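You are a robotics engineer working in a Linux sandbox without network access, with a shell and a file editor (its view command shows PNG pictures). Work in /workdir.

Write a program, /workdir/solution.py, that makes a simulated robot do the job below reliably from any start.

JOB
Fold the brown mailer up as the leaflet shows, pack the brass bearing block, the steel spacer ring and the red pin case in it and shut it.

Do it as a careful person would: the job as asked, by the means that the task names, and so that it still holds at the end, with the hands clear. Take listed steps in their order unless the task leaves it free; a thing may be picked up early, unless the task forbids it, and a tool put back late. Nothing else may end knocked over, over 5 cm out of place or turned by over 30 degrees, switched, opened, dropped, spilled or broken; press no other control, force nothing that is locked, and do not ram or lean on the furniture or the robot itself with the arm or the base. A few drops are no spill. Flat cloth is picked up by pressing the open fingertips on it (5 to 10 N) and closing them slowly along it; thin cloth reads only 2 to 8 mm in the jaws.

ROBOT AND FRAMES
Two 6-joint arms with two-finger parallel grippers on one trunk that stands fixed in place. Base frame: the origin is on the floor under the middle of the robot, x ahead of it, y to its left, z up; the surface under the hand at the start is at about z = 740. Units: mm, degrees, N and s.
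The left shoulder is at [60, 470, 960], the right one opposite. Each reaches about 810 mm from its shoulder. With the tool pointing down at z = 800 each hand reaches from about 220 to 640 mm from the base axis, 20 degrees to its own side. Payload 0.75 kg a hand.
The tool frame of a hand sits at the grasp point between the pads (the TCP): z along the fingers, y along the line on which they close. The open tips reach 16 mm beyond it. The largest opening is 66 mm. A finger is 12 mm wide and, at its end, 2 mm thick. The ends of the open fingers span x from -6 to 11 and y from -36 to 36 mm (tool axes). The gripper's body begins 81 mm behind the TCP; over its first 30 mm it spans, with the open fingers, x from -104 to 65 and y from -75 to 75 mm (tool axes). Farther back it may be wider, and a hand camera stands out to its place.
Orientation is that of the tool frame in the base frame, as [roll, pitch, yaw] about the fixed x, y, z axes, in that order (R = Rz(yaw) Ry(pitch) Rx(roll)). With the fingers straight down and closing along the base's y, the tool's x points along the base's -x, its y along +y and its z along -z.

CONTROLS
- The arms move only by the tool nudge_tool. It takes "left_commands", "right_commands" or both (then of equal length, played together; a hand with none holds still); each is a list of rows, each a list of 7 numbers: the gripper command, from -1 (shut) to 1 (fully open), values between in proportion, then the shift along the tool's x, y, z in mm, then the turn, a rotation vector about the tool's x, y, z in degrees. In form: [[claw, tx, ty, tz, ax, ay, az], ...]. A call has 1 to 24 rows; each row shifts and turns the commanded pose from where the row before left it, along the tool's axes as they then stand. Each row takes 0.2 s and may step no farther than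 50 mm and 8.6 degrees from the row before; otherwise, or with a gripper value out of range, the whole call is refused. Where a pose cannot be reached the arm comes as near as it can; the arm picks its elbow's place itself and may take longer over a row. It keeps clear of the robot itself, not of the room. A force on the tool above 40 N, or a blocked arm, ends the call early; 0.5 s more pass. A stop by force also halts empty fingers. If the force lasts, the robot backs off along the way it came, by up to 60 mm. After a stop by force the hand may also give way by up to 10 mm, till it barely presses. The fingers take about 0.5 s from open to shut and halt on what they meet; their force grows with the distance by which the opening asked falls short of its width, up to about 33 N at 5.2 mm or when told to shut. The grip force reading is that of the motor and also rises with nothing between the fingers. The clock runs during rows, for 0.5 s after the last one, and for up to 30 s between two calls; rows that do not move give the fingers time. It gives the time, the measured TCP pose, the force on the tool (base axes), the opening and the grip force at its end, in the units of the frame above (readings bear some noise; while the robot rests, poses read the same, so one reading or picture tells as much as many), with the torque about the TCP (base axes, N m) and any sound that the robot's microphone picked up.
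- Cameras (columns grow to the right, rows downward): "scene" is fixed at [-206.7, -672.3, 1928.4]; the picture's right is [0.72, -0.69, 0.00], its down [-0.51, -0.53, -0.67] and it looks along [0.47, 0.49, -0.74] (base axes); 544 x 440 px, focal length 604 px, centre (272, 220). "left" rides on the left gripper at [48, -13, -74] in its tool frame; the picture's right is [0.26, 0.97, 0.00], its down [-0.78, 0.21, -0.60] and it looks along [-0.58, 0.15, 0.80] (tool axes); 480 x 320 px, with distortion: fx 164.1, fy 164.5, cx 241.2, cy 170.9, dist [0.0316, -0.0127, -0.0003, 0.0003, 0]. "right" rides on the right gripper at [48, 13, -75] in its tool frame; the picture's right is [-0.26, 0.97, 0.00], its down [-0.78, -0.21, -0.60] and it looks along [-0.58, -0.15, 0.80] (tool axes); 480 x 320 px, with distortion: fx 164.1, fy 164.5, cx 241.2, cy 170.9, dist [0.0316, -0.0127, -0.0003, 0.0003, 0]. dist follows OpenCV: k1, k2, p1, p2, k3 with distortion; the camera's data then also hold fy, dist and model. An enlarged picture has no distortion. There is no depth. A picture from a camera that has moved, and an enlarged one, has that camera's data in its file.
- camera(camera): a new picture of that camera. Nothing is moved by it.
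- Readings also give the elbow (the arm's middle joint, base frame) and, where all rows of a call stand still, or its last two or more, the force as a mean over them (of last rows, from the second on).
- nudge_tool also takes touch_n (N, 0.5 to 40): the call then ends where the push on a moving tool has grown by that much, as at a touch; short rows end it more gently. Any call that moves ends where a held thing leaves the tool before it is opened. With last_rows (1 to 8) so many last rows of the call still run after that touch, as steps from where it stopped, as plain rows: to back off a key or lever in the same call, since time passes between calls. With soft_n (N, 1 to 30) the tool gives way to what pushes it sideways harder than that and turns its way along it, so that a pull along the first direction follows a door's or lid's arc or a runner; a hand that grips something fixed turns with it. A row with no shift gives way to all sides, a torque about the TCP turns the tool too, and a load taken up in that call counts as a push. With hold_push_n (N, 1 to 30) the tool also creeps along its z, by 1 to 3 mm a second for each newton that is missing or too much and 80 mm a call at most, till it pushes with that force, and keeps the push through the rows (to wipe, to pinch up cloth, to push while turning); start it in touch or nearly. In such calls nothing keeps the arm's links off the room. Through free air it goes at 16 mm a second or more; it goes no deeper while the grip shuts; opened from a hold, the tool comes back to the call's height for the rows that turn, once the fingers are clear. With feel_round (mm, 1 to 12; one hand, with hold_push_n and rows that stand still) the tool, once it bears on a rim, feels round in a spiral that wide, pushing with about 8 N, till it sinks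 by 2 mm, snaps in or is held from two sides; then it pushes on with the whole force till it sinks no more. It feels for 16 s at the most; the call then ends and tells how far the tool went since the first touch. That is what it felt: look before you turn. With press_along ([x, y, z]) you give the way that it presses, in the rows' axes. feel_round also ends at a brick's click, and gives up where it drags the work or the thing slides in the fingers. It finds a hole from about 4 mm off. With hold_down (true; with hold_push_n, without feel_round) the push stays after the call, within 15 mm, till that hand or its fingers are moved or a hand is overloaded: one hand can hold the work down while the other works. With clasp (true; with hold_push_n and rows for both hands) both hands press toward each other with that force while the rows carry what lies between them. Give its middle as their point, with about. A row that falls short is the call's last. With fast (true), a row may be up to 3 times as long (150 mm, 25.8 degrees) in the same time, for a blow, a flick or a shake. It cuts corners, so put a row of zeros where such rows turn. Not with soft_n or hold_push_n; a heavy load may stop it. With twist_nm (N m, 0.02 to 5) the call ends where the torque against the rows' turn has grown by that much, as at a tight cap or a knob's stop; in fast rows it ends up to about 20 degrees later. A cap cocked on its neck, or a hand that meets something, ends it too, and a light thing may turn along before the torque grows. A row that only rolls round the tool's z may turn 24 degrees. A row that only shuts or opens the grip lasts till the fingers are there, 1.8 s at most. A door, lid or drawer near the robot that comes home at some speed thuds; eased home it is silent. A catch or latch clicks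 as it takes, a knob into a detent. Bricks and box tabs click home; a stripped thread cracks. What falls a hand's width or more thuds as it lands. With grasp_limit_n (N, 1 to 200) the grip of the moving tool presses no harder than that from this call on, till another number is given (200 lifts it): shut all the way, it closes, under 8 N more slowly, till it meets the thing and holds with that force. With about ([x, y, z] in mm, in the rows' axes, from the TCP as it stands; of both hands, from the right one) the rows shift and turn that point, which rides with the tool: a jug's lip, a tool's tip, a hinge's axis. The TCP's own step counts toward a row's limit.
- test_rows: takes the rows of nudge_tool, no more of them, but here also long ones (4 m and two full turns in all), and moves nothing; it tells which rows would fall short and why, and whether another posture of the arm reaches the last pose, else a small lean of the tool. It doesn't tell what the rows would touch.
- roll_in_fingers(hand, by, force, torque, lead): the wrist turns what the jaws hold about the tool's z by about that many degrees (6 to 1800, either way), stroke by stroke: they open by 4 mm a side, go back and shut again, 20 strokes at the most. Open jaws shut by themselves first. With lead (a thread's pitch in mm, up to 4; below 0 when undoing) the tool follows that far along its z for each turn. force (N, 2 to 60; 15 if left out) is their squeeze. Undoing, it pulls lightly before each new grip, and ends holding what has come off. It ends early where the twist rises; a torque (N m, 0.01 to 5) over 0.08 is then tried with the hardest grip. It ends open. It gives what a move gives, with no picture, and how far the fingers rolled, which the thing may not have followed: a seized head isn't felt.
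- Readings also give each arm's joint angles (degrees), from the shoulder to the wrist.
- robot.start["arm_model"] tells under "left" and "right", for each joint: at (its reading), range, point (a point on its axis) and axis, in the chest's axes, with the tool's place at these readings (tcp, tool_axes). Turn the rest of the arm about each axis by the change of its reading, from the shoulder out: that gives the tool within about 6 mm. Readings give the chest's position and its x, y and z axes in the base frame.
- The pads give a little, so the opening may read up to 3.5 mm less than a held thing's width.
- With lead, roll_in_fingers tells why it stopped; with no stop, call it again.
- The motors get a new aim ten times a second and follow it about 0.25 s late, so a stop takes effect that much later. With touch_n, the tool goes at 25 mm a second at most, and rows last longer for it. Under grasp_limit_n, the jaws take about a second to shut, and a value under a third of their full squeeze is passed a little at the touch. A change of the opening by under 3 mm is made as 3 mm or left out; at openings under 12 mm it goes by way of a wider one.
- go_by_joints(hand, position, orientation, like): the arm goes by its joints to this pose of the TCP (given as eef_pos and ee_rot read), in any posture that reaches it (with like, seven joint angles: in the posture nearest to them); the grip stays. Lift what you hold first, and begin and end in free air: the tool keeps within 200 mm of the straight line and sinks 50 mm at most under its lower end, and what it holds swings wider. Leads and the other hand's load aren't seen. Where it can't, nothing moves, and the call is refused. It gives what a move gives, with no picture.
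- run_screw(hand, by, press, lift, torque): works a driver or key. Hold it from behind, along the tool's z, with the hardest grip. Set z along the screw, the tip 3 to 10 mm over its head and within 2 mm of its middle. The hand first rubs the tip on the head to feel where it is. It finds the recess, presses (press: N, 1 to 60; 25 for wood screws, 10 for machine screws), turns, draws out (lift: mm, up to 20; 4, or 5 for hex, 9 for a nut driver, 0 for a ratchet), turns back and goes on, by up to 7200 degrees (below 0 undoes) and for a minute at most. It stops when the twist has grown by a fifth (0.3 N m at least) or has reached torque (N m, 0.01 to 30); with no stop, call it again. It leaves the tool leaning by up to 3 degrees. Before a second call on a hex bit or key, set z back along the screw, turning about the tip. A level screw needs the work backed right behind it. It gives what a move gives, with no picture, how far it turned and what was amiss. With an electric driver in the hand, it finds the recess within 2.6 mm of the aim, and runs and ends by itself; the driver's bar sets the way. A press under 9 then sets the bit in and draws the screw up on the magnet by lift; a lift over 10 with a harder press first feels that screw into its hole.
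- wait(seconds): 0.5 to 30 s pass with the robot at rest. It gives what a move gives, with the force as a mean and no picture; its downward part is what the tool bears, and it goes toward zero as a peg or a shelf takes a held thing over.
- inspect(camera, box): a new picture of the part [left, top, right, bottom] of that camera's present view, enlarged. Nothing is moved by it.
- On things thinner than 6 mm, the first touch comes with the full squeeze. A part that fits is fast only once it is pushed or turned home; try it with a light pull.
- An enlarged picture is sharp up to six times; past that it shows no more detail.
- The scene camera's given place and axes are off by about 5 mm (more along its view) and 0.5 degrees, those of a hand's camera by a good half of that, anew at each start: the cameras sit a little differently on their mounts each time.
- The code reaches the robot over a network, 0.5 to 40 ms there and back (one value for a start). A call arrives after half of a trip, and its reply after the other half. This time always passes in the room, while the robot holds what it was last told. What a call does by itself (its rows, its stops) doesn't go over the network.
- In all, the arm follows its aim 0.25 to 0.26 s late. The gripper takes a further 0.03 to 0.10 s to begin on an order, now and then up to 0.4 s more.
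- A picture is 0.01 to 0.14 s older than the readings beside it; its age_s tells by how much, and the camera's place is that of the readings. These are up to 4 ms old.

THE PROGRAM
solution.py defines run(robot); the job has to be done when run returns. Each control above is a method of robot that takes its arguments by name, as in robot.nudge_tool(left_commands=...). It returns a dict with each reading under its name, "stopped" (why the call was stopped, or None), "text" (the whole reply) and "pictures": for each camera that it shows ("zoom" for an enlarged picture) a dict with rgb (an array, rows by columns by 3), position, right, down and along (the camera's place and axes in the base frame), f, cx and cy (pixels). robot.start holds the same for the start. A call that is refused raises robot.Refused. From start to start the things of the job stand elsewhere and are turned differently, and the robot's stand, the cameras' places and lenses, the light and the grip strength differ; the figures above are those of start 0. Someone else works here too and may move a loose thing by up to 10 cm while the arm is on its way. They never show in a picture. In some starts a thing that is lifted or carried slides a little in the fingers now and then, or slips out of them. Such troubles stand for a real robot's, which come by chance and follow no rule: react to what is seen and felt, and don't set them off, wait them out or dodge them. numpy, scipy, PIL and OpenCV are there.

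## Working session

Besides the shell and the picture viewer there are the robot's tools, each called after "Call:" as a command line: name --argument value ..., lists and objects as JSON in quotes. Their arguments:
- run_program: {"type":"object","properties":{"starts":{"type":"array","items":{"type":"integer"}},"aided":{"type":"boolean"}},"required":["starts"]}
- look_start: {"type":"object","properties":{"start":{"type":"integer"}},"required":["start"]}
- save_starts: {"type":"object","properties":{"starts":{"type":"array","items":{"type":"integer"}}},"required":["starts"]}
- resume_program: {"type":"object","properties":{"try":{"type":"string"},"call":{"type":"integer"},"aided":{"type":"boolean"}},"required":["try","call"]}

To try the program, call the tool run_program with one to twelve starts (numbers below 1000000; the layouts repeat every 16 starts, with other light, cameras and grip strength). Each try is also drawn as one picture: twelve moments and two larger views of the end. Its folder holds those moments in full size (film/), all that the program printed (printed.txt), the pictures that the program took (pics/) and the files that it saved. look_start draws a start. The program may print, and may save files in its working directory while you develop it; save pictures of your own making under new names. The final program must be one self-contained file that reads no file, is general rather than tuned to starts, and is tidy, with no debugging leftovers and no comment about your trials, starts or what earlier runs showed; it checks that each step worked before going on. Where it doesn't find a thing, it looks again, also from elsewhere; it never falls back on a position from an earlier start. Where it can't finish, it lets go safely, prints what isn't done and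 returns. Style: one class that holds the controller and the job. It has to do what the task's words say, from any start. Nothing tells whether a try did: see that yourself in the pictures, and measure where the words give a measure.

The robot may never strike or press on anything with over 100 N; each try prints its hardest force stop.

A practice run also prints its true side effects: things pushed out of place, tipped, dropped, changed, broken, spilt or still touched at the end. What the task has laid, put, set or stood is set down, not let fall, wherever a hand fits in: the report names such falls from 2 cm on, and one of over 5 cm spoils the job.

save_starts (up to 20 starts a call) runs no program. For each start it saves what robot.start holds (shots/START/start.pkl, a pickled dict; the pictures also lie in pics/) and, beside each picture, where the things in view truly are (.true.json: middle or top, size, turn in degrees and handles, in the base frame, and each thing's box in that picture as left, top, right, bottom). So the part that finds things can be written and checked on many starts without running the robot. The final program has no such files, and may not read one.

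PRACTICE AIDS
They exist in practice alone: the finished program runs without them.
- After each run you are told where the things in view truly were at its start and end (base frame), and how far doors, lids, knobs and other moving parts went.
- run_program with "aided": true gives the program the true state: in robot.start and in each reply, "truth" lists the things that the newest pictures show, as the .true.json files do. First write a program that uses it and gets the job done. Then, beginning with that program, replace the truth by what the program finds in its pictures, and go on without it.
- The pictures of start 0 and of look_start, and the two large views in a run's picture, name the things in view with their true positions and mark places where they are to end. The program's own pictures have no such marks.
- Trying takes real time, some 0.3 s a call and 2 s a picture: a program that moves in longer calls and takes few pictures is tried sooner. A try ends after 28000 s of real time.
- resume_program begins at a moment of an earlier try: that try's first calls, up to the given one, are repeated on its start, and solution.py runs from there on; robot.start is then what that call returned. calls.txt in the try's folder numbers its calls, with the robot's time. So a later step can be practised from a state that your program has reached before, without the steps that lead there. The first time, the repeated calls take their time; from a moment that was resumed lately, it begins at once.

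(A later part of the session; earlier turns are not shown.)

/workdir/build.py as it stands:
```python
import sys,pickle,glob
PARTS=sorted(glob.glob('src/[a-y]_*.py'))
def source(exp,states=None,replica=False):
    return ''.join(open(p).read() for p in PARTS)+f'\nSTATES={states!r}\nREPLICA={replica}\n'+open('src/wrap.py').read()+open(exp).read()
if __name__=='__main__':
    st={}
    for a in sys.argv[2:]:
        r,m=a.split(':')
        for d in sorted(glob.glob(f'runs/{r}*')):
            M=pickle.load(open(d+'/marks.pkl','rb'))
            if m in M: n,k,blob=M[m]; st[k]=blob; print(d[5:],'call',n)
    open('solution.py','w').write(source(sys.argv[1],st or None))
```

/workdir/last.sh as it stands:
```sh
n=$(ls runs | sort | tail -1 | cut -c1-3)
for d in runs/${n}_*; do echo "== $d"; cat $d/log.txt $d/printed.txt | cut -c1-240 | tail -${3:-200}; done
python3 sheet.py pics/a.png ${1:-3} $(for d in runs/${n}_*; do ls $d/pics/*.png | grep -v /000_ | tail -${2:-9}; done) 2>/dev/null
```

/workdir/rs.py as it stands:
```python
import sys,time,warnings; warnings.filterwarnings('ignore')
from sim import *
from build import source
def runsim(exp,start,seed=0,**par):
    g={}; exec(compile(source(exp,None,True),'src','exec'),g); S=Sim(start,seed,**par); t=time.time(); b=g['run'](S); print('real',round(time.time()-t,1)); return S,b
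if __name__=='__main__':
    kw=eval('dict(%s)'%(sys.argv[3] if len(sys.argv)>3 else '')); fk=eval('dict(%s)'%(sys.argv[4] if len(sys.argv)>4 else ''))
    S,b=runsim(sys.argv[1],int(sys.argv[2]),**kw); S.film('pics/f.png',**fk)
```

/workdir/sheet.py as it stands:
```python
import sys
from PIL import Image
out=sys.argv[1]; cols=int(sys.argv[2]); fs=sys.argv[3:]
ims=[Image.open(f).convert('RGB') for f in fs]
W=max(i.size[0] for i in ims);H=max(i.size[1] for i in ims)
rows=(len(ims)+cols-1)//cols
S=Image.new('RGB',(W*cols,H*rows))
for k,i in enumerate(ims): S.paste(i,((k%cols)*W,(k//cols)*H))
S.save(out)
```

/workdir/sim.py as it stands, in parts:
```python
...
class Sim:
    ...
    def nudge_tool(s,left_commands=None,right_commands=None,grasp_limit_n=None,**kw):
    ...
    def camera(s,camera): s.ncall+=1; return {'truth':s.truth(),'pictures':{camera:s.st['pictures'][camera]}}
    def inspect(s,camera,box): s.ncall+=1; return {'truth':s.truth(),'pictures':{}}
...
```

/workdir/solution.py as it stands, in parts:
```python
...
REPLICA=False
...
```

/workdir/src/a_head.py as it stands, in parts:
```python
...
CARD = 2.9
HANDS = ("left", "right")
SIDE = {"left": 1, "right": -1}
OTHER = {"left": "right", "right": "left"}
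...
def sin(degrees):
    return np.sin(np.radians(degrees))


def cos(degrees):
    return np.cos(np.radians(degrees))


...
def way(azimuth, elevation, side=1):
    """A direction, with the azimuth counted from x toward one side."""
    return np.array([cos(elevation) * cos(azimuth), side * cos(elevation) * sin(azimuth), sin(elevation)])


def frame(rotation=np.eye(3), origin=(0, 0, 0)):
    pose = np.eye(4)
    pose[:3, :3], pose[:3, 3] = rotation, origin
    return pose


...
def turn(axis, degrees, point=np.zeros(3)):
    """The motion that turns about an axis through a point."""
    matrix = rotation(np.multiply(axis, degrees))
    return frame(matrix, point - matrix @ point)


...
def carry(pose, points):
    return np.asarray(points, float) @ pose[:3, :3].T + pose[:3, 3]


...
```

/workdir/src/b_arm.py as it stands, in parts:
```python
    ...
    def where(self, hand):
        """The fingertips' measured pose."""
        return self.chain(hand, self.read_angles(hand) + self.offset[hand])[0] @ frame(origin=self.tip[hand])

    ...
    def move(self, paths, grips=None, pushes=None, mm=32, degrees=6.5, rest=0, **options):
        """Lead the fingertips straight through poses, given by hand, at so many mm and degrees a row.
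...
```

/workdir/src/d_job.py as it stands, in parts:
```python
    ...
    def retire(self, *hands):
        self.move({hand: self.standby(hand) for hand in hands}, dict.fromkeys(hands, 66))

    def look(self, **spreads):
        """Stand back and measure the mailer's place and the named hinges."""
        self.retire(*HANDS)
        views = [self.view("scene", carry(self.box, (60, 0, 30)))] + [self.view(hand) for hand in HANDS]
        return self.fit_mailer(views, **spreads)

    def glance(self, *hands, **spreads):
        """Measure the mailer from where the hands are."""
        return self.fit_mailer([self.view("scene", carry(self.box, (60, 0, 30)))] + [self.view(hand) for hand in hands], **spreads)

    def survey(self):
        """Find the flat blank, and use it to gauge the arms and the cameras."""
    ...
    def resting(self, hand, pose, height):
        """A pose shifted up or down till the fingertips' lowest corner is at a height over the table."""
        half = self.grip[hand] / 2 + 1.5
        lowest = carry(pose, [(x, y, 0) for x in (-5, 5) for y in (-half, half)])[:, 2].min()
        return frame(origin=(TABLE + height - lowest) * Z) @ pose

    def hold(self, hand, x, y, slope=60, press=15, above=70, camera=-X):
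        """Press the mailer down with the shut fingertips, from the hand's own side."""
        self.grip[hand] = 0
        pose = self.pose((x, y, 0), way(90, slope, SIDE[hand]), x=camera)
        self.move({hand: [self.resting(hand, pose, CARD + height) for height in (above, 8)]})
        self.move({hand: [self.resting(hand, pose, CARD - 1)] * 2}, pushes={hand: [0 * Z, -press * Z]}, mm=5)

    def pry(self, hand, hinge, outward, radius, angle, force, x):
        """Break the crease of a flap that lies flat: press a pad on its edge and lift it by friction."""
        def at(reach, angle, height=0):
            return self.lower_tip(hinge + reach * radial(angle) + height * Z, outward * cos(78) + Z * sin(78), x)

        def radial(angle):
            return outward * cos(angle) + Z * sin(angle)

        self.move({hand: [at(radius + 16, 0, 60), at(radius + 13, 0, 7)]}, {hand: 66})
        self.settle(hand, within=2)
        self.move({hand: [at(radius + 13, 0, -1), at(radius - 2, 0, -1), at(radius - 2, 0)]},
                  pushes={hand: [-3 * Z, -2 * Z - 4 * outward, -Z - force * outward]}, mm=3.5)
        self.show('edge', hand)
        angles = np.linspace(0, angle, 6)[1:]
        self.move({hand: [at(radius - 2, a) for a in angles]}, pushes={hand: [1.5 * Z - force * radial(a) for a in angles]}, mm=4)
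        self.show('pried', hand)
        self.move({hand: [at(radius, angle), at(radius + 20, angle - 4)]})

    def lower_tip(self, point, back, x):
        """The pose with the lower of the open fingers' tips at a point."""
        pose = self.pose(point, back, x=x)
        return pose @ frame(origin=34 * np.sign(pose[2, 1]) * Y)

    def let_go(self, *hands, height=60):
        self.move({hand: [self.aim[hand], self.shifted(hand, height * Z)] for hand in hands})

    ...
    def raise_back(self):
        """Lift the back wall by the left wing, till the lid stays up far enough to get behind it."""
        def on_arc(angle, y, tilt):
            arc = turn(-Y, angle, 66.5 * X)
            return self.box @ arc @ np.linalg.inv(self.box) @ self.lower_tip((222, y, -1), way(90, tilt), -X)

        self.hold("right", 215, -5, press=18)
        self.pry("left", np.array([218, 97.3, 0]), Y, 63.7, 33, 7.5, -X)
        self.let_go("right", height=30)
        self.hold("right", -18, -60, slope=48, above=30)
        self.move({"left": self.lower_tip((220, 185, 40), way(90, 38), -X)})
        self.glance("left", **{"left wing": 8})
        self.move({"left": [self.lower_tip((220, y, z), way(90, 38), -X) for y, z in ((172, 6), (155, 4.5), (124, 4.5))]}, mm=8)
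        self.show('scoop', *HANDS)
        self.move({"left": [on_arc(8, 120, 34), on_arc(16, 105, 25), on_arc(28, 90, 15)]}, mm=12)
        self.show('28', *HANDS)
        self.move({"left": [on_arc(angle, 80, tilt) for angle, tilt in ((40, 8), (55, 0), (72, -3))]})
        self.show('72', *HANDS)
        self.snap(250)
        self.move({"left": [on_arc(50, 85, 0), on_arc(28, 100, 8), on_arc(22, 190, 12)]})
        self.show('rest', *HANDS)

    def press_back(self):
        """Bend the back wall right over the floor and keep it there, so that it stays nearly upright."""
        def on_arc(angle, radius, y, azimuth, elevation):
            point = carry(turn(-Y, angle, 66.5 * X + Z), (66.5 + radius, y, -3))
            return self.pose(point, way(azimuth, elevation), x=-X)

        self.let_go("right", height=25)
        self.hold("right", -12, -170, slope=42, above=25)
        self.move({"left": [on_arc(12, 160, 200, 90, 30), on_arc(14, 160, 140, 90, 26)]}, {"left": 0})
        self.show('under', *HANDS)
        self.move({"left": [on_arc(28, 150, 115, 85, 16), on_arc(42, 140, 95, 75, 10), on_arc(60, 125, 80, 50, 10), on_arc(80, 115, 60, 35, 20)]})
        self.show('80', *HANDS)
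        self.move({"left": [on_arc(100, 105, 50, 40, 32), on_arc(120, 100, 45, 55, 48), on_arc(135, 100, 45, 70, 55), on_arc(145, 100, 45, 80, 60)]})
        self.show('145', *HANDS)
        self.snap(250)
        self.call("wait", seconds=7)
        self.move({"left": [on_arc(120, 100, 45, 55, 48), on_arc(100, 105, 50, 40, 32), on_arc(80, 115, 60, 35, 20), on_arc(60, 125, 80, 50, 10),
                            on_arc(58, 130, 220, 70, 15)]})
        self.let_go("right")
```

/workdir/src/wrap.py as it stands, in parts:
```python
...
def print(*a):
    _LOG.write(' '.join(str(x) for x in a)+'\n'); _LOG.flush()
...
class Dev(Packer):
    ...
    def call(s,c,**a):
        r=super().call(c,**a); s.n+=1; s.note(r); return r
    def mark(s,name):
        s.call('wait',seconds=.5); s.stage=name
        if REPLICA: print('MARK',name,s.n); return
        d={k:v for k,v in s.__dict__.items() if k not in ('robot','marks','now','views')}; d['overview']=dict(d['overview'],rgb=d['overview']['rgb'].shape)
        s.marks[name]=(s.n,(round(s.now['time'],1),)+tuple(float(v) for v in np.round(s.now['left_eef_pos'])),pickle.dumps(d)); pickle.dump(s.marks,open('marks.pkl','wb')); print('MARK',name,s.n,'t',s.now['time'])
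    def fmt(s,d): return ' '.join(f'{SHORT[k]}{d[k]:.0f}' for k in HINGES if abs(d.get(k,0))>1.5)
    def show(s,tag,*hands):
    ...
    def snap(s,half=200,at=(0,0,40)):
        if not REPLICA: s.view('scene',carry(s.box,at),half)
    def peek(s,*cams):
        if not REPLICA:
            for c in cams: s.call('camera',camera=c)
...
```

Call:
resume_program --try "016_start0" --call 49 --aided true

```text
start 0: the program ran to its end; ended at 118 s after 33 calls; force stops 0; side effects: none; picture: runs/021_start0/film.png
truly, at the start (base frame, mm): brown mailer middle [324.0, 143.0, 741.0], turned -124.0 degrees; brass bearing block middle [541.0, -389.0, 748.0], turned 105.0 degrees; brown mailer inside top [327.0, 141.0, 743.0], turned -124.0 degrees; steel spacer ring middle [658.0, 450.0, 748.0], turned 159.0 degrees; red pin case middle [645.0, 238.0, 749.0], turned -63.0 degrees; brown mailer right back ear middle [331.0, -26.0, 741.0], turned to 0.0 degrees (shut 90.0, open 0.0); brown mailer right lid wing middle [423.0, -76.0, 741.0], turned to 0.0 degrees (shut 90.0, open 0.0); brown mailer right outer wall middle [242.0, 23.0, 741.0], turned to -0.0 degrees (shut 90.0, open 0.0); brown mailer back wall middle [409.0, 85.0, 741.0], turned to -0.0 degrees (shut 90.0, open 0.0); brown mailer right wall top middle [219.0, -9.0, 741.0], turned to 0.0 degrees (shut 90.0, open 0.0); brown mailer lid middle [492.0, 28.0, 741.0], turned to -0.0 degrees (shut 90.0, open 0.0); brown mailer right inner wall middle [197.0, -42.0, 741.0], turned to 0.0 degrees (shut 90.0, open 0.0); brown mailer left front ear middle [316.0, 312.0, 741.0], turned to -0.0 degrees (shut 90.0, open 0.0); brown mailer left outer wall middle [406.0, 263.0, 741.0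], turned to 0.0 degrees (shut 90.0, open 0.0); brown mailer left wall top middle [428.0, 296.0, 741.0], turned to 0.0 degrees (shut 90.0, open 0.0); brown mailer left inner wall middle [450.0, 328.0, 741.0], turned to 0.0 degrees (shut 90.0, open 0.0)
truly, at the end (base frame, mm): brown mailer middle [307.0, -137.0, 765.0], turned -28.0 degrees; brass bearing block middle [541.0, -389.0, 748.0], turned 105.0 degrees; brown mailer inside top [308.0, -134.0, 767.0], turned -28.0 degrees; steel spacer ring middle [658.0, 450.0, 748.0], turned 159.0 degrees; red pin case middle [645.0, 238.0, 749.0], turned -63.0 degrees; brown mailer right lid wing middle [454.0, -106.0, 916.0], turned to 0.1 degrees (shut 90.0, open 0.0); brown mailer right front ear middle [380.0, -289.0, 758.0], turned to -1.3 degrees (shut 90.0, open 0.0); brown mailer lid middle [344.0, -48.0, 909.0], turned to 0.0 degrees (shut 90.0, open 0.0); brown mailer right outer wall middle [435.0, -204.0, 773.0], turned to 0.2 degrees (shut 90.0, open 0.0); brown mailer front wall middle [260.0, -228.0, 751.0], turned to 1.9 degrees (shut 90.0, open 0.0); brown mailer right back ear middle [458.0, -133.0, 816.0], turned to -0.8 degrees (shut 90.0, open 0.0); brown mailer right wall top middle [470.0, -223.0, 775.0], turned to 1.0 degrees (shut 90.0, open 0.0); brown mailer tuck flap middle [350.0, -26.0, 1004.0], turned to 0.1 degrees (shut 90.0, open 0.0); brown mailer back wall middle [339.0, -70.0, 810.0], turned to 68.8 degrees (shut 90.0, open 0.0); brown mailer right inner wall middle [505.0, -241.0, 778.0], turned to 0.0 degrees (shut 90.0, open 0.0); brown mailer left lid wing middle [232.0, 4.0, 904.0], turned to 13.6 degrees (shut 90.0, open 0.0)
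truly, parts that move: brown mailer right back ear turns from 90 (shut) to 0 (open) degrees: 0 at the start, -5.9 to 0 on the way, -0.8 at the end; brown mailer right lid wing turns from 90 (shut) to 0 (open) degrees: 0 at the start, 0 to 0.1 on the way, 0.1 at the end; brown mailer right outer wall turns from 90 (shut) to 0 (open) degrees: -0 at the start, -0.1 to 1.9 on the way, 0.2 at the end; brown mailer back wall turns from 90 (shut) to 0 (open) degrees: -0 at the start, -0 to 138.5 on the way, 68.8 at the end; brown mailer right wall top turns from 90 (shut) to 0 (open) degrees: 0 at the start, 0 to 1.4 on the way, 1 at the end; brown mailer lid turns from 90 (shut) to 0 (open) degrees: -0 at the start, -0 to 8.2 on the way, 0 at the end; brown mailer right inner wall turns from 90 (shut) to 0 (open) degrees: 0 at the start, 0 to 0 on the way, 0 at the end; brown mailer left front ear turns from 90 (shut) to 0 (open) degrees: -0 at the start, -0 to 0.2 on the way, 0.2 at the end
```

```bash
cd /workdir && bash last.sh 3 7
```

```text
== runs/021_start0
 54 edge      l[219 127  6] e[0.9 1.1 -0.6] f[-1 13 -1] box(-2,-1,-0) 
 55 pried     l[219 116 42] e[1.3 -0.2 1.4] f[0 10 -2] box(-2,-2,-0) lw34
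 62 fit x 276(+4~0) y 30(+0~0) yaw -6(+0~0) lw 12(+1~1)
 63 scoop     l[223 106 32] e[3. 3. 0.9] f[-10  4  4] r[-22 -56  6] e[-1.2 4.2 2.9] f[-1 2 22] box(-4,-1,-0) lw22
 64 28        l[194 89 98] e[5.1 7.3 -3.3] f[10 -1 -10] r[-22 -56  6] e[-1.2 3.9 2.6] f[-1 0 24] box(-3,-1,-1) B22 lid8 lw16
 65 72        l[89 86 158] e[5.6 4.6 0.2] f[8 0 -7] r[-23 -56  6] e[-1.3 3.5 3. ] f[-1 1 23] box(-3,-2,-1) B67 lid8 lw14
 67 rest      l[201 185 90] e[2.1 1.8 2.3] f[4 -1 -5] r[-22 -57  6] e[-1.1 3.3 2.8] f[0 2 23] box(-3,-2,-1) B24 lw14
 72 under     l[222 136 36] e[-0.8 -3.8 -0.1] f[-10  3  5] r[-11 -170  4] e[0.7 0.5 1.2] f[-2 0 24] box(-3,-2,-1) B24 lw14
 73 80        l[91 59 117] e[0.6 -1.  3.2] f[-2 1 -2] r[-11 -169  4] e[0.9 1. 1.5] f[-2 0 24] box(-3,-2,-1) B80 lid4 lw14
 74 145       l[-4 47 68] e[8.7 1.7 6.2] f[6 -1 1] r[-11 -169  4] e[0.9 1. 1.5] f[-2 0 25] box(-3,-2,-1) B138 lid8 lbe-2 lw14 rbe-3
 78 done      l[139 221 109] e[-0.1 0.7 -0.6] f[9 -1 -7] r[-13 -171  63] e[-0.6 -1.3 -0.2] f[3 4 -9] box(0,-5,-2) tilt14 B78 lid7 lw14 rfe-7 rO2
Traceback (most recent call last):
  File "solution.py", line 748, in run
    try: experiment(b)
         ~~~~~~~~~~^^^
  File "solution.py", line 754, in experiment
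    b.peek('scene'); b.raise_back(); b.snap(250); b.press_back(); b.show('done',*HANDS); b.look(back=15,lid=5); b.mark('B')
                                                                                         ~~~~~~^^^^^^^^^^^^^^^
  File "solution.py", line 552, in look
    return self.fit_mailer(views, **spreads)
           ~~~~~~~~~~~~~~~^^^^^^^^^^^^^^^^^^
  File "solution.py", line 739, in fit_mailer
    d=super().fit_mailer(views,**k)
  File "solution.py", line 488, in fit_mailer
    raise Trouble("the mailer is not to be seen")
<run_path>.Trouble: the mailer is not to be seen

time 117.9
```

View /workdir/pics/a.png

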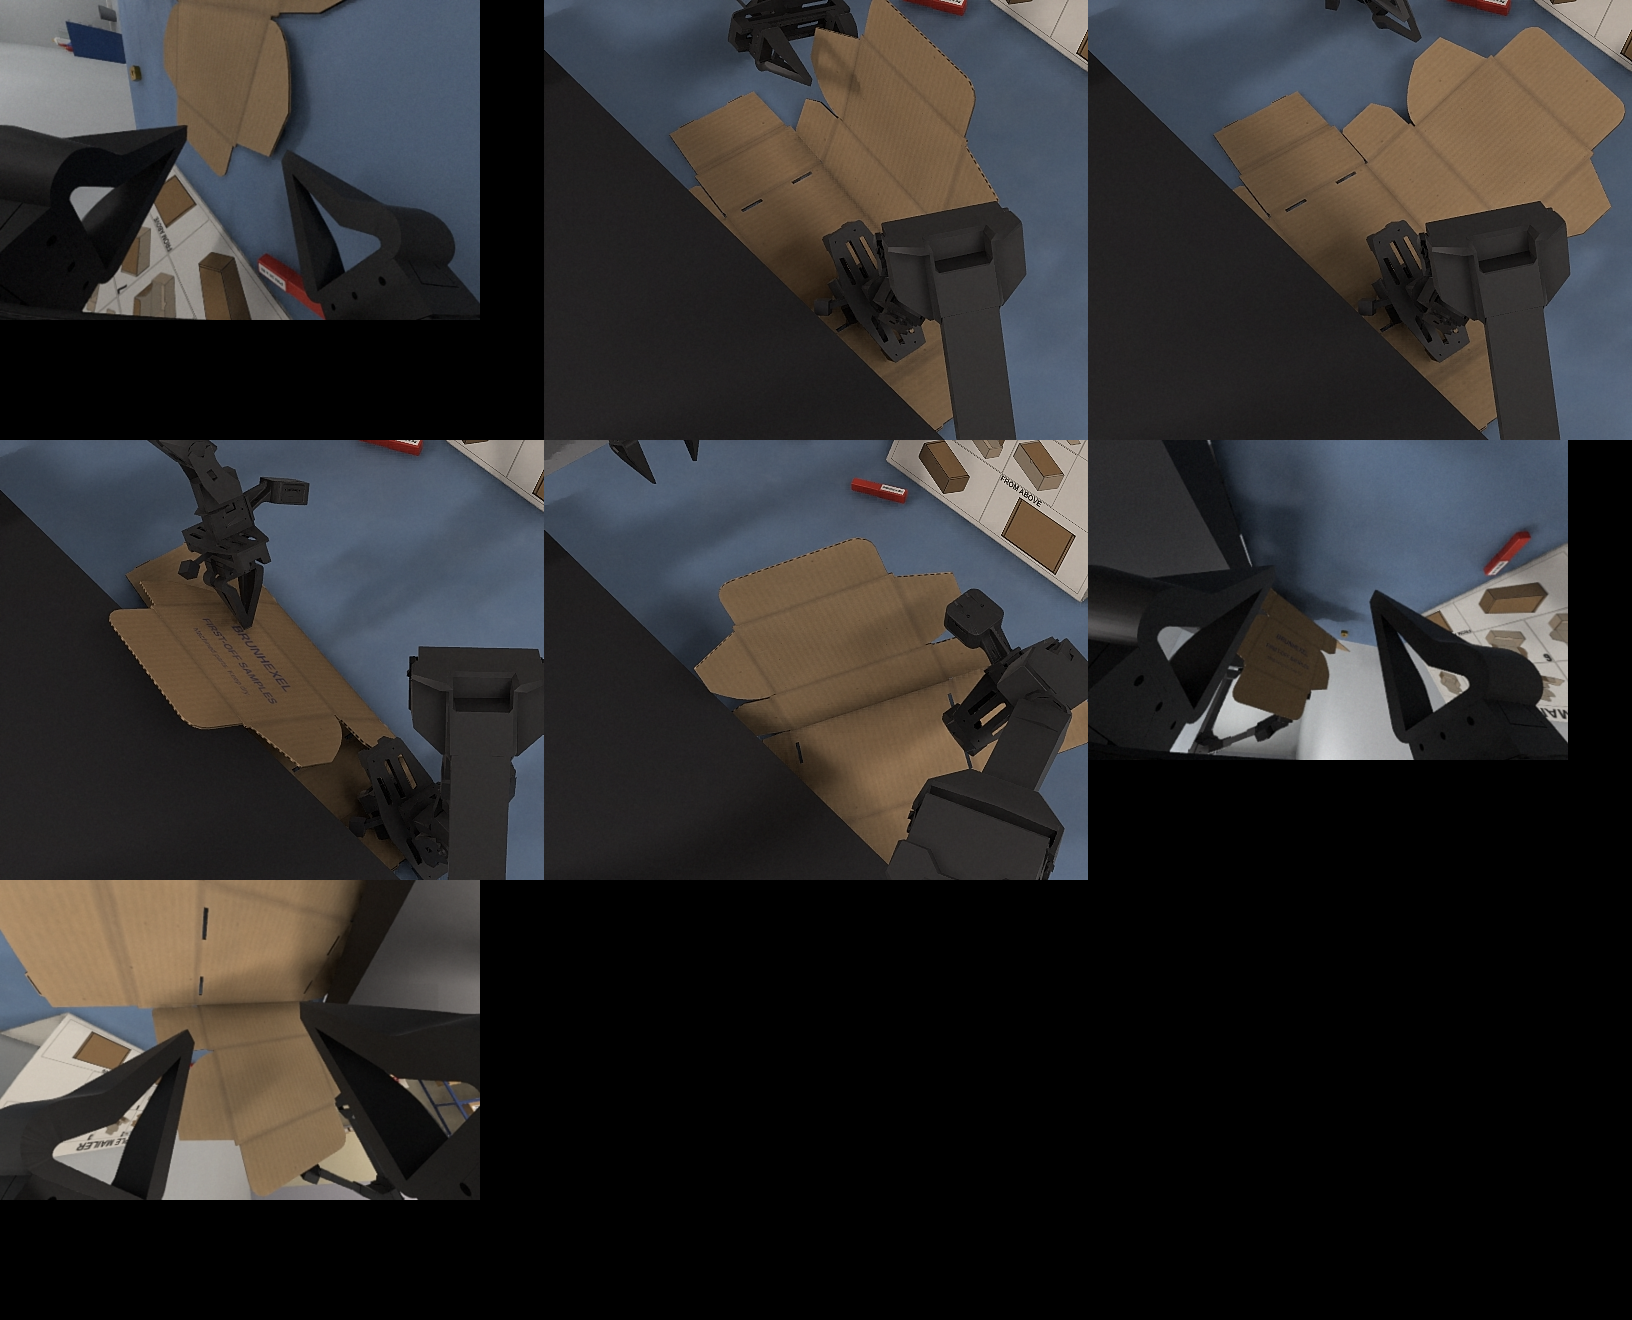

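```bash
cd /workdir && ls runs/021_start0/film; tail -8 runs/021_start0/calls.txt; python3 sheet.py pics/a.png 2 $(ls runs/021_start0/film/* | tail -2)
```

```text
00_53s.png
01_54s.png
02_60s.png
03_66s.png
04_71s.png
05_77s.png
06_88s.png
07_95s.png
08_101s.png
09_108s.png
10_114s.png
11_118s.png
75 100.5 s inspect
76 108.1 s wait
77 112.4 s nudge_tool
78 114.4 s nudge_tool
79 117.9 s nudge_tool
80 117.9 s inspect
81 118.0 s camera
82 118.0 s camera
```

View /workdir/runs/021_start0/film.png

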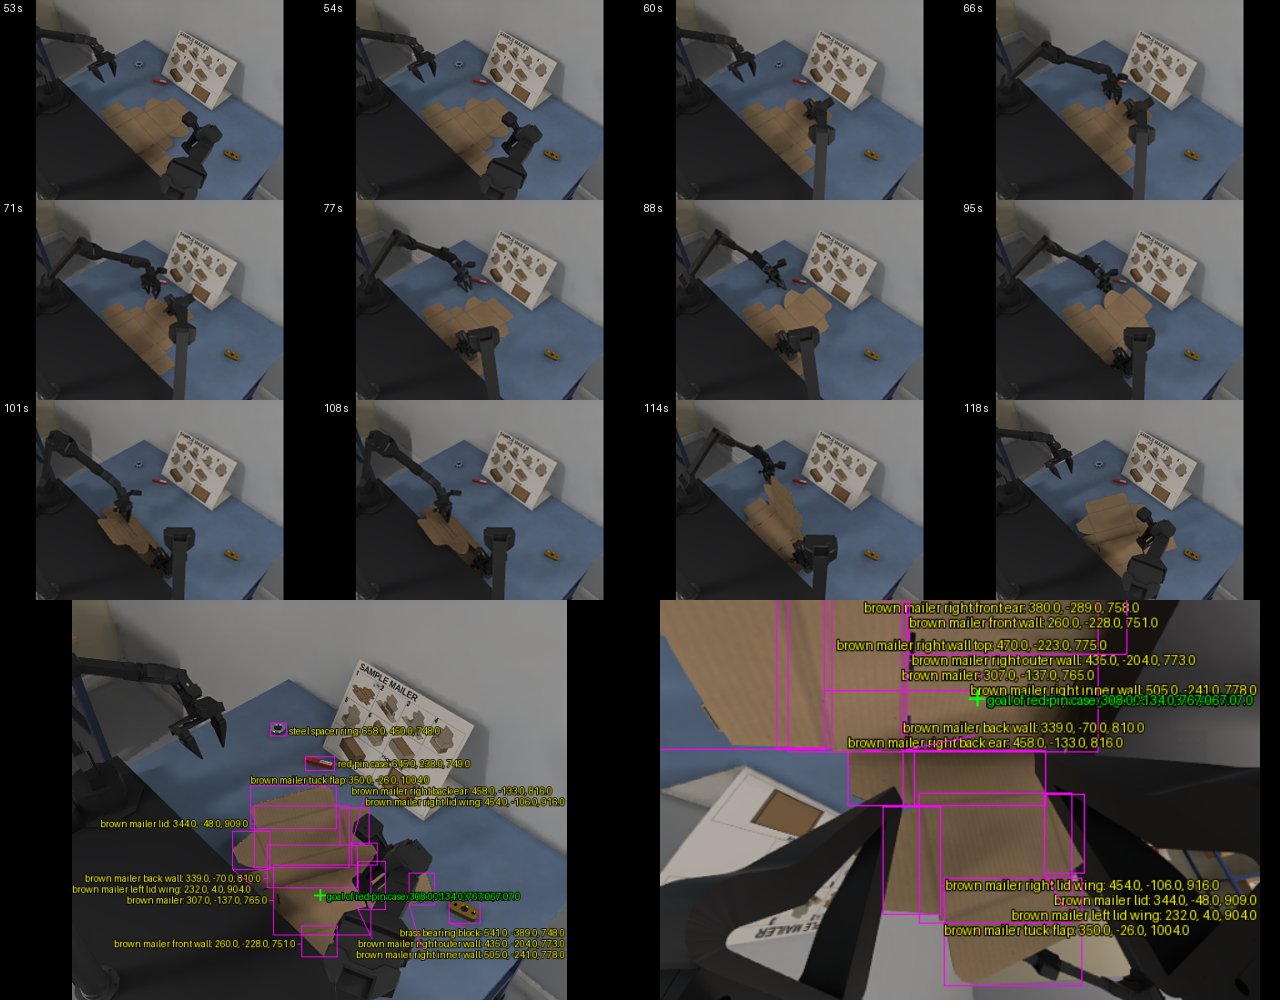

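```bash
cd /workdir && cat > dev/x4.py <<'E'
def experiment(b):
    if REPLICA: b.survey()
    b.peek('scene')
    for (X0,Y0,e) in ((0,-160,42),(0,-150,65),(0,-60,45),(215,-30,60)):
        for P in (6,10,15,21):
            b.hold('right',X0,Y0,slope=e,press=P,above=25); b.call('wait',seconds=4); w=carry(np.linalg.inv(b.box),b.where('right')[:3,3]); f=b.now['right_contact_force'][2]; l0=b.lift
            b.let_go('right',height=25); c=carry(np.linalg.inv(b.box),[b.true['x'],b.true['y'],0])
            print(Y0,e,P,'z',round(w[2],1),'f',f,'sink',round(l0,1),'-> tilt',b.tilt,'lift',round(b.lift,1),'box',c[:2],b.fmt(b.true))
            if b.tilt>.7 or b.fmt(b.true):
                b.hold('left',20,60,slope=45,press=10); b.let_go('right',height=50); b.let_go('left'); b.show('freed'); b.retire('left'); b.shape.update({k:b.true[k] for k in ('x','y','yaw')}); break
            b.shape.update({k:b.true[k] for k in ('x','y','yaw')})
E
python3 build.py dev/x4.py 016:A
```

```text
016_start0 call 49
```

Call:
resume_program --try "016_start0" --call 49 --aided true

```text
start 0: the program ran to its end; ended at 80 s after 12 calls; force stops 1, the hardest at 42 N; side effects: sample box is still touched; sample box front is still touched; sample box right front ear is still touched; sample box right side is still touched; picture: runs/022_start0/film.png
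truly, at the start (base frame, mm): brown mailer middle [324.0, 143.0, 741.0], turned -124.0 degrees; brass bearing block middle [541.0, -389.0, 748.0], turned 105.0 degrees; brown mailer inside top [327.0, 141.0, 743.0], turned -124.0 degrees; steel spacer ring middle [658.0, 450.0, 748.0], turned 159.0 degrees; red pin case middle [645.0, 238.0, 749.0], turned -63.0 degrees; brown mailer right back ear middle [331.0, -26.0, 741.0], turned to 0.0 degrees (shut 90.0, open 0.0); brown mailer right lid wing middle [423.0, -76.0, 741.0], turned to 0.0 degrees (shut 90.0, open 0.0); brown mailer right outer wall middle [242.0, 23.0, 741.0], turned to -0.0 degrees (shut 90.0, open 0.0); brown mailer back wall middle [409.0, 85.0, 741.0], turned to -0.0 degrees (shut 90.0, open 0.0); brown mailer right wall top middle [219.0, -9.0, 741.0], turned to 0.0 degrees (shut 90.0, open 0.0); brown mailer lid middle [492.0, 28.0, 741.0], turned to -0.0 degrees (shut 90.0, open 0.0); brown mailer right inner wall middle [197.0, -42.0, 741.0], turned to 0.0 degrees (shut 90.0, open 0.0); brown mailer left front ear middle [316.0, 312.0, 741.0], turned to -0.0 degrees (shut 90.0, open 0.0); brown mailer left outer wall middle [406.0, 263.0, 741.0], turned to 0.0 degrees (shut 90.0, open 0.0); brown mailer left wall top middle [428.0, 296.0, 741.0], turned to 0.0 degrees (shut 90.0, open 0.0); brown mailer left inner wall middle [450.0, 328.0, 741.0], turned to 0.0 degrees (shut 90.0, open 0.0)
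truly, at the end (base frame, mm): brown mailer middle [269.0, 22.0, 757.0], turned -97.0 degrees; brass bearing block middle [541.0, -389.0, 748.0], turned 105.0 degrees; brown mailer inside top [273.0, 21.0, 759.0], turned -97.0 degrees; steel spacer ring middle [658.0, 450.0, 748.0], turned 159.0 degrees; red pin case middle [645.0, 238.0, 749.0], turned -63.0 degrees; brown mailer right wall top middle [247.0, -156.0, 798.0], turned to -2.0 degrees (shut 90.0, open 0.0); brown mailer right outer wall middle [251.0, -119.0, 785.0], turned to 11.9 degrees (shut 90.0, open 0.0); brown mailer right inner wall middle [242.0, -193.0, 810.0], turned to 0.0 degrees (shut 90.0, open 0.0); brown mailer left outer wall middle [287.0, 164.0, 742.0], turned to 7.4 degrees (shut 90.0, open 0.0); brown mailer left back ear middle [387.0, 142.0, 743.0], turned to 6.6 degrees (shut 90.0, open 0.0); brown mailer right back ear middle [353.0, -124.0, 777.0], turned to 0.0 degrees (shut 90.0, open 0.0); brown mailer left wall top middle [292.0, 204.0, 742.0], turned to 0.8 degrees (shut 90.0, open 0.0); brown mailer right front ear middle [152.0, -99.0, 771.0], turned to -8.0 degrees (shut 90.0, open 0.0); brown mailer back wall middle [372.0, 9.0, 758.0], turned to 1.1 degrees (shut 90.0, open 0.0); brown mailer left front ear middle [185.0, 167.0, 742.0], turned to 7.9 degrees (shut 90.0, open 0.0); brown mailer front wall middle [167.0, 34.0, 757.0], turned to -1.0 degrees (shut 90.0, open 0.0)
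truly, parts that move: brown mailer right back ear turns from 90 (shut) to 0 (open) degrees: 0 at the start, 0 to 0 on the way, 0 at the end; brown mailer right lid wing turns from 90 (shut) to 0 (open) degrees: 0 at the start, 0 to 0 on the way, -0 at the end; brown mailer right outer wall turns from 90 (shut) to 0 (open) degrees: -0 at the start, -0.1 to 13.6 on the way, 11.9 at the end; brown mailer back wall turns from 90 (shut) to 0 (open) degrees: -0 at the start, -0.3 to 1.1 on the way, 1.1 at the end; brown mailer right wall top turns from 90 (shut) to 0 (open) degrees: 0 at the start, -2 to 0.6 on the way, -2 at the end; brown mailer lid turns from 90 (shut) to 0 (open) degrees: -0 at the start, -0 to -0 on the way, -0 at the end; brown mailer right inner wall turns from 90 (shut) to 0 (open) degrees: 0 at the start, 0 to 0 on the way, 0 at the end; brown mailer left front ear turns from 90 (shut) to 0 (open) degrees: -0 at the start, -0 to 7.9 on the way, 7.9 at the end
```

```bash
cd /workdir && bash last.sh 3 1
```

```text
== runs/022_start0
-160 42 6 z 5.2 f 14.5 sink -0.4 -> tilt 0 lift 0.6 box [-1.8  0.1] 
-160 42 10 z 4.4 f 18.7 sink -0.4 -> tilt 4 lift 10.6 box [ 1.2 -1.9] lO2 rO3
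STOPPED stopped in row 3 (right hand): the force on the tool passed its limit at 42 N (the readings are from after the stop); the commanded pose is now the me
   NOTE 61 stops so far 1, the hardest at 42 N
ile "solution.py", line 748, in run
    try: experiment(b)
         ~~~~~~~~~~^^^
  File "solution.py", line 761, in experiment
    b.hold('left',20,60,slope=45,press=10); b.let_go('right',height=50); b.let_go('left'); b.show('freed'); b.retire('left'); b.shape.update({k:b.true[k] for k in ('x','y','yaw')}); break
                                            ~~~~~~~~^^^^^^^^^^^^^^^^^^^
  File "solution.py", line 614, in let_go
    self.move({hand: [self.aim[hand], self.shifted(hand, height * Z)] for hand in hands})
    ~~~~~~~~~^^^^^^^^^^^^^^^^^^^^^^^^^^^^^^^^^^^^^^^^^^^^^^^^^^^^^^^^^^^^^^^^^^^^^^^^^^^^
  File "solution.py", line 267, in move
    raise Trouble(f"a move was stopped: {stop}")
<run_path>.Trouble: a move was stopped: stopped in row 3 (right hand): the force on the tool passed its limit at 42 N (the readings are from after the stop); the commanded pose is now the measured one

time 79.8
```

```bash
cd /workdir && tail -14 runs/022_start0/calls.txt; cat > solution.py <<'E'
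import numpy as np
def run(robot):
    r=robot.nudge_tool(right_commands=[[-1,0,0,-15,0,0,0]])
    print(r['right_grip_width'],r['right_gripper_force'],r['right_eef_pos'],r['right_contact_force'])
    robot.camera(camera='right'); robot.inspect(camera='right',box=[190,100,310,180])
    for g in (-.8,-.4,.3):
        r=robot.nudge_tool(right_commands=[[g,0,0,0,0,0,0]]*3); print(r['right_grip_width'],r['right_gripper_force'],r['right_contact_force'],[t['tilt'] for t in r['truth'] if t['name']=='brown mailer'])
        robot.inspect(camera='right',box=[150,90,350,220])
E
```

```text
48 52.9 s camera
49 54.0 s wait
50 54.0 s camera
51 57.8 s nudge_tool
52 59.1 s nudge_tool
53 63.6 s wait
54 64.8 s nudge_tool
55 65.7 s nudge_tool
56 67.3 s nudge_tool
57 71.8 s wait
58 73.2 s nudge_tool
59 76.9 s nudge_tool
60 78.5 s nudge_tool
61 79.8 s nudge_tool
```

Call:
resume_program --try "022_start0" --call 58 --aided true

```text
start 0: the program ran to its end; ended at 78 s after 9 calls; force stops 0; side effects: sample box right side is still touched; picture: runs/023_start0/film.png
truly, at the start (base frame, mm): brown mailer middle [324.0, 143.0, 741.0], turned -124.0 degrees; brass bearing block middle [541.0, -389.0, 748.0], turned 105.0 degrees; brown mailer inside top [327.0, 141.0, 743.0], turned -124.0 degrees; steel spacer ring middle [658.0, 450.0, 748.0], turned 159.0 degrees; red pin case middle [645.0, 238.0, 749.0], turned -63.0 degrees; brown mailer right back ear middle [331.0, -26.0, 741.0], turned to 0.0 degrees (shut 90.0, open 0.0); brown mailer right lid wing middle [423.0, -76.0, 741.0], turned to 0.0 degrees (shut 90.0, open 0.0); brown mailer right outer wall middle [242.0, 23.0, 741.0], turned to -0.0 degrees (shut 90.0, open 0.0); brown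 mailer back wall middle [409.0, 85.0, 741.0], turned to -0.0 degrees (shut 90.0, open 0.0); brown mailer right wall top middle [219.0, -9.0, 741.0], turned to 0.0 degrees (shut 90.0, open 0.0); brown mailer lid middle [492.0, 28.0, 741.0], turned to -0.0 degrees (shut 90.0, open 0.0); brown mailer right inner wall middle [197.0, -42.0, 741.0], turned to 0.0 degrees (shut 90.0, open 0.0); brown mailer left front ear middle [316.0, 312.0, 741.0], turned to -0.0 degrees (shut 90.0, open 0.0); brown mailer left outer wall middle [406.0, 263.0, 741.0], turned to 0.0 degrees (shut 90.0, open 0.0); brown mailer left wall top middle [428.0, 296.0, 741.0], turned to 0.0 degrees (shut 90.0, open 0.0); brown mailer left inner wall middle [450.0, 328.0, 741.0], turned to 0.0 degrees (shut 90.0, open 0.0)
truly, at the end (base frame, mm): brown mailer middle [267.0, 3.0, 748.0], turned -96.0 degrees; brass bearing block middle [541.0, -389.0, 748.0], turned 105.0 degrees; brown mailer inside top [271.0, 3.0, 750.0], turned -96.0 degrees; steel spacer ring middle [658.0, 450.0, 748.0], turned 159.0 degrees; red pin case middle [645.0, 238.0, 749.0], turned -63.0 degrees; brown mailer right outer wall middle [251.0, -140.0, 759.0], turned to 5.3 degrees (shut 90.0, open 0.0); brown mailer right wall top middle [247.0, -180.0, 764.0], turned to 0.6 degrees (shut 90.0, open 0.0); brown mailer right inner wall middle [243.0, -218.0, 770.0], turned to 0.0 degrees (shut 90.0, open 0.0); brown mailer right back ear middle [353.0, -142.0, 755.0], turned to 0.0 degrees (shut 90.0, open 0.0); brown mailer right front ear middle [151.0, -120.0, 754.0], turned to -1.3 degrees (shut 90.0, open 0.0); brown mailer back wall middle [370.0, -8.0, 748.0], turned to -0.2 degrees (shut 90.0, open 0.0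); brown mailer front wall middle [165.0, 15.0, 748.0], turned to 0.1 degrees (shut 90.0, open 0.0); brown mailer right lid wing middle [457.0, -143.0, 754.0], turned to -0.0 degrees (shut 90.0, open 0.0); brown mailer left inner wall middle [292.0, 226.0, 742.0], turned to 0.9 degrees (shut 90.0, open 0.0); brown mailer left wall top middle [287.0, 187.0, 742.0], turned to 1.1 degrees (shut 90.0, open 0.0); brown mailer left outer wall middle [283.0, 147.0, 742.0], turned to 1.6 degrees (shut 90.0, open 0.0)
truly, parts that move: brown mailer right back ear turns from 90 (shut) to 0 (open) degrees: 0 at the start, 0 to 0 on the way, 0 at the end; brown mailer right lid wing turns from 90 (shut) to 0 (open) degrees: 0 at the start, 0 to 0 on the way, -0 at the end; brown mailer right outer wall turns from 90 (shut) to 0 (open) degrees: -0 at the start, -0.1 to 5.3 on the way, 5.3 at the end; brown mailer back wall turns from 90 (shut) to 0 (open) degrees: -0 at the start, -0.3 to -0 on the way, -0.2 at the end; brown mailer right wall top turns from 90 (shut) to 0 (open) degrees: 0 at the start, 0 to 0.6 on the way, 0.6 at the end; brown mailer lid turns from 90 (shut) to 0 (open) degrees: -0 at the start, -0 to -0 on the way, 0 at the end; brown mailer right inner wall turns from 90 (shut) to 0 (open) degrees: 0 at the start, 0 to 0 on the way, 0 at the end; brown mailer left front ear turns from 90 (shut) to 0 (open) degrees: -0 at the start, -0 to 0.2 on the way, 0.2 at the end
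0.0 26.3 [261.2, -153.9, 795.1] [1.3, 3.5, -9.0]
6.0 0.4 [2.6, 3.7, -7.8] [5]
20.1 0.3 [-0.1, 1.3, -3.4] [4]
43.1 0.1 [3.2, 1.0, -4.9] [3]
```

```bash
cd /workdir && bash last.sh 3 5 2>&1 | tail
```

```text
== runs/023_start0
cat: runs/023_start0/log.txt: No such file or directory
0.0 26.3 [261.2, -153.9, 795.1] [1.3, 3.5, -9.0]
6.0 0.4 [2.6, 3.7, -7.8] [5]
20.1 0.3 [-0.1, 1.3, -3.4] [4]
43.1 0.1 [3.2, 1.0, -4.9] [3]
```

View /workdir/pics/a.png

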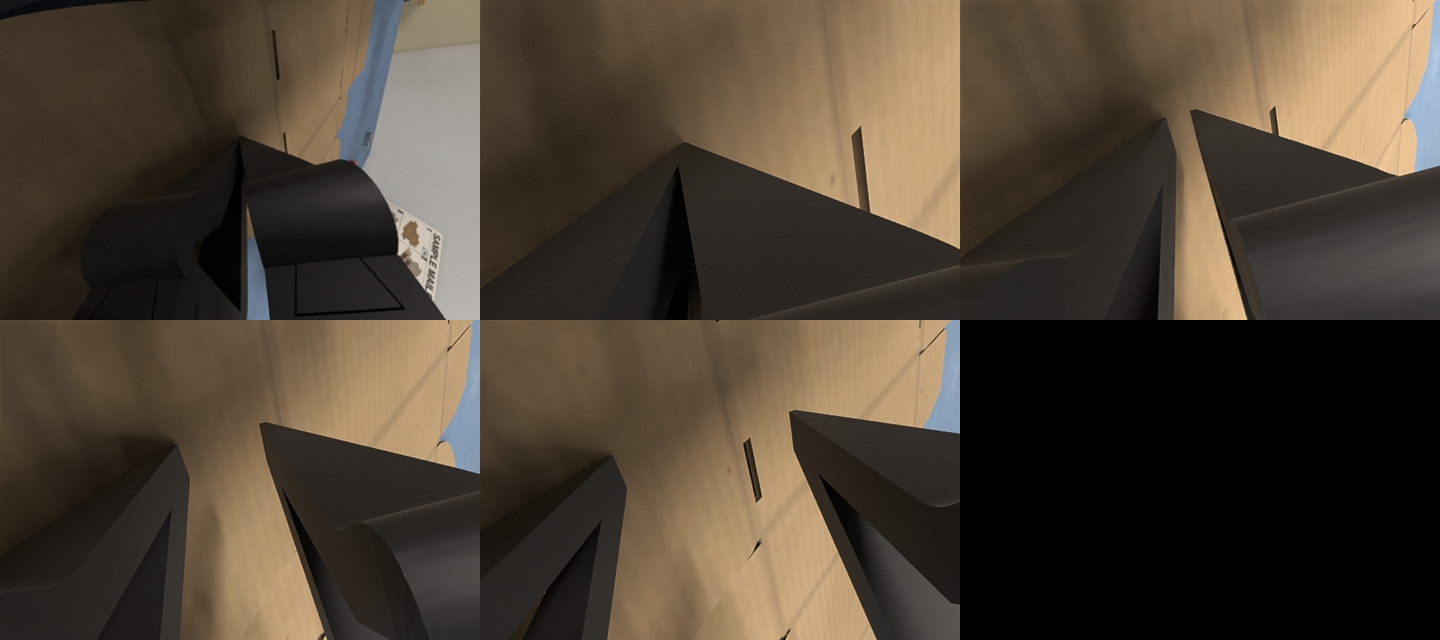

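```bash
cd /workdir
python3 - <<'E'
p='src/d_job.py'; s=open(p).read()
i=s.index("    def hold("); j=s.index("    def pry(")
s=s[:i]+'''    def hold(self, hand, x, y, slope=60, press=12, above=70, camera=-X):
        """Press the mailer down with the shut fingertips, from the hand's own side."""
        self.grip[hand] = 0
        pose = self.pose((x, y, 0), way(90, slope, SIDE[hand]), x=camera)
        self.move({hand: [self.resting(hand, pose, CARD + height) for height in (above, 8)]})
        self.move({hand: self.resting(hand, pose, CARD - 0.5)}, mm=5)
        self.move({hand: frame(self.aim[hand][:3, :3], self.where(hand)[:3, 3])}, pushes={hand: -press * Z})

    def hold_inside(self, hand, y):
        """Press the floor down from above, between walls that stand."""
        self.move({hand: self.pose((-8, SIDE[hand] * 150, 130), way(90, 80, SIDE[hand]), x=SIDE[hand] * Y)}, {hand: 0})
        self.hold(hand, -6, y, slope=88, above=100, camera=SIDE[hand] * Y)

'''+s[j:]
s=s.replace('''self.hold("right", 215, -5, press=18)''','''self.hold("right", 215, -5)''')
s=s.replace('''self.hold("right", -12, -170, slope=42, above=25)''','''self.hold("right", -12, -170, slope=42, press=5, above=25)''')
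s=s.replace('''on_arc(80, 115, 60, 35, 20)]})
        self.show('80', *HANDS)
        self.move({"left": [on_arc(100, 105, 50, 40, 32), on_arc(120, 100, 45, 55, 48), on_arc(135, 100, 45, 70, 55), on_arc(145, 100, 45, 80, 60)]})''','''on_arc(80, 115, 60, 35, 20)]})
        self.show('80', *HANDS)
        self.move({"left": [on_arc(100, 105, 50, 40, 32), on_arc(120, 100, 45, 55, 48), on_arc(135, 100, 45, 70, 55), on_arc(149, 100, 45, 80, 60)]})''')
s+='''        self.shape["back"] = 80

    def push_away(self, x):
        """Push the mailer by the foot of its back wall till its middle is at x."""
        def poses(along, height):
            return {hand: self.pose((along, 75 * s, height), way(125, 55, s), x=way(55, 0, s)) for hand, s in SIDE.items()}

        self.move({hand: [poses(30, 90)[hand], poses(40, 12)[hand]] for hand in HANDS}, dict.fromkeys(HANDS, 0))
        self.move(poses(60, 10), mm=10)
        start = dict(self.shape)
        for share in (0.4, 1):
            self.shape.update(x=start["x"] + share * (x - start["x"]), y=start["y"] * (1 - share), yaw=0)
            self.move(poses(61, 10), mm=14)
        self.show('pushed', *HANDS)
        self.move({hand: [poses(45, 14)[hand], poses(25, 100)[hand]] for hand in HANDS})

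    def raise_front(self):
        """Lift the front wall by its edge and bend it right over the floor, so that it stays nearly upright."""
        def on_arc(angle, radius, slope):
            point = carry(turn(Y, angle, -66.5 * X + Z), (-66.5 - radius, 35, -2))
            return self.lower_tip(point, way(180, slope), Y)

        def sweep(*steps):
            self.move({"left": [on_arc(*step) for step in steps]}, mm=9,
                      pushes={"left": [(sin(step[0]), 0, cos(step[0])) * np.array(1.5) for step in steps]})

        self.hold("right", 5, -55, slope=70, camera=-Y)
        self.pry("left", np.array([-66.5, 35, 0]), -X, 73.3, 36, 10, Y)
        self.move({"left": self.lower_tip((-148, 35, 30), way(180, 47), Y)})
        self.glance("left", front=8)
        self.move({"left": [self.lower_tip((x, 35, 4.5), way(180, 47), Y) for x in (-146, -122)]}, mm=8)
        self.show('scoop', *HANDS)
        sweep((25, 54, 47), (50, 54, 50), (80, 54, 55), (110, 54, 58))
        self.show('110', *HANDS)
        self.let_go("right", height=100)
        sweep((125, 54, 60), (138, 54, 62), (148, 54, 62))
        self.show('148', *HANDS)
        self.snap(200)
        self.call("wait", seconds=7)
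        self.move({"left": [on_arc(120, 54, 60), on_arc(90, 54, 55), on_arc(62, 58, 55), on_arc(55, 110, 65)]}, mm=16)
        self.shape["front"] = 80

    def fold_ear(self, hand, end):
        """Bend an ear right round into the box and keep it there, so that it stays nearly square."""
        s, e = SIDE[hand], {"front": -1, "back": 1}[end]
        wall = turn(-e * Y, self.shape[end], 66.5 * e * X + Z)

        def on_arc(angle, radius, azimuth, height=20):
            point = carry(wall @ turn(s * X, angle, 104.8 * s * Y), (e * (66.5 + height), s * (104.8 + radius), -5))
            back = way(azimuth, 45, s) * (e, 1, 1)
            return self.pose(point, back, x=-X)

        self.move({hand: [frame(origin=70 * Z) @ on_arc(-20, 80, 65), on_arc(-20, 48, 65)]}, {hand: 0})
        self.move({hand: [on_arc(angle, 44, azimuth) for angle, azimuth in ((10, 65), (40, 70), (70, 80), (100, 90), (125, 100), (152, 105))]}, mm=12)
        self.show(end + ' ear', hand)
        self.call("wait", seconds=5)
        self.move({hand: [on_arc(120, 44, 100), on_arc(85, 44, 90), on_arc(55, 60, 90), frame(origin=60 * Z) @ on_arc(40, 100, 90)]})
        self.shape[f"{hand} {end} ear"] = 78
'''
open(p,'w').write(s)
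E
cat > dev/x3.py <<'E'
def experiment(b):
    if REPLICA: b.survey()
    b.peek('scene'); b.raise_back(); b.press_back(); b.show('done',*HANDS); b.look(back=8,lid=5); b.mark('B')
    b.push_away(455); b.look(back=4); b.mark('C'); b.raise_front(); b.look(front=8,back=4); b.mark('D')
    for h in HANDS:
        b.hold_inside(OTHER[h],-60*SIDE[h]); b.glance(h)
        for e in ('back','front'): b.fold_ear(h,e); b.show('done')
        b.let_go(OTHER[h],height=110); b.look(front=5,back=5,**{h+' front ear':10,h+' back ear':10})
    b.mark('E')
E
python3 rs.py dev/x3.py 0 "at=(280,0,0)" "az=230,el=25,half=300,calls=(30,90),n=16" | cut -c1-220 | tail -n +17
```

```text
 26 145       l[-10 47 59] e[7.5 1.9 2.9] f[9 -7 -4] q[54 26 111 47 29 15] r[-13 -169  7] e[-3.1 -1.9 -1.3] f[-4 -4 -5] q[34 30 140 115 42 -78] box(-91,-99,9) B38 lid4 lw58
        l_fing-1>lw:3.9 r_fing1>floor:0.9 r_bracket>rw:0.7 r_fing1>B:7.4
 29 done      l[140 219 112] e[1.4 -0.6 2.6] f[13 -3 -6] q[7 43 98 71 86 -47] r[-8 -164  73] e[1.9 2.6 5.1] f[8 5 -9] q[34 16 141 102 39 -60] box(-74,-95,5) tilt13 B14 lw30
        l_fing-1>lw:2.5 r_fing1>B:7.3 r_fing1>floor:2.6 r_rail>rI:2.5
MARK B 31
STOPPED force 164 in row 13
Traceback (most recent call last):
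  File "src", line 812, in run
  File "src", line 819, in experiment
  File "src", line 691, in push_away
  File "src", line 267, in move
Trouble: a move was stopped: force 164 in row 13

time 68.98499999997613
real 10.0
```

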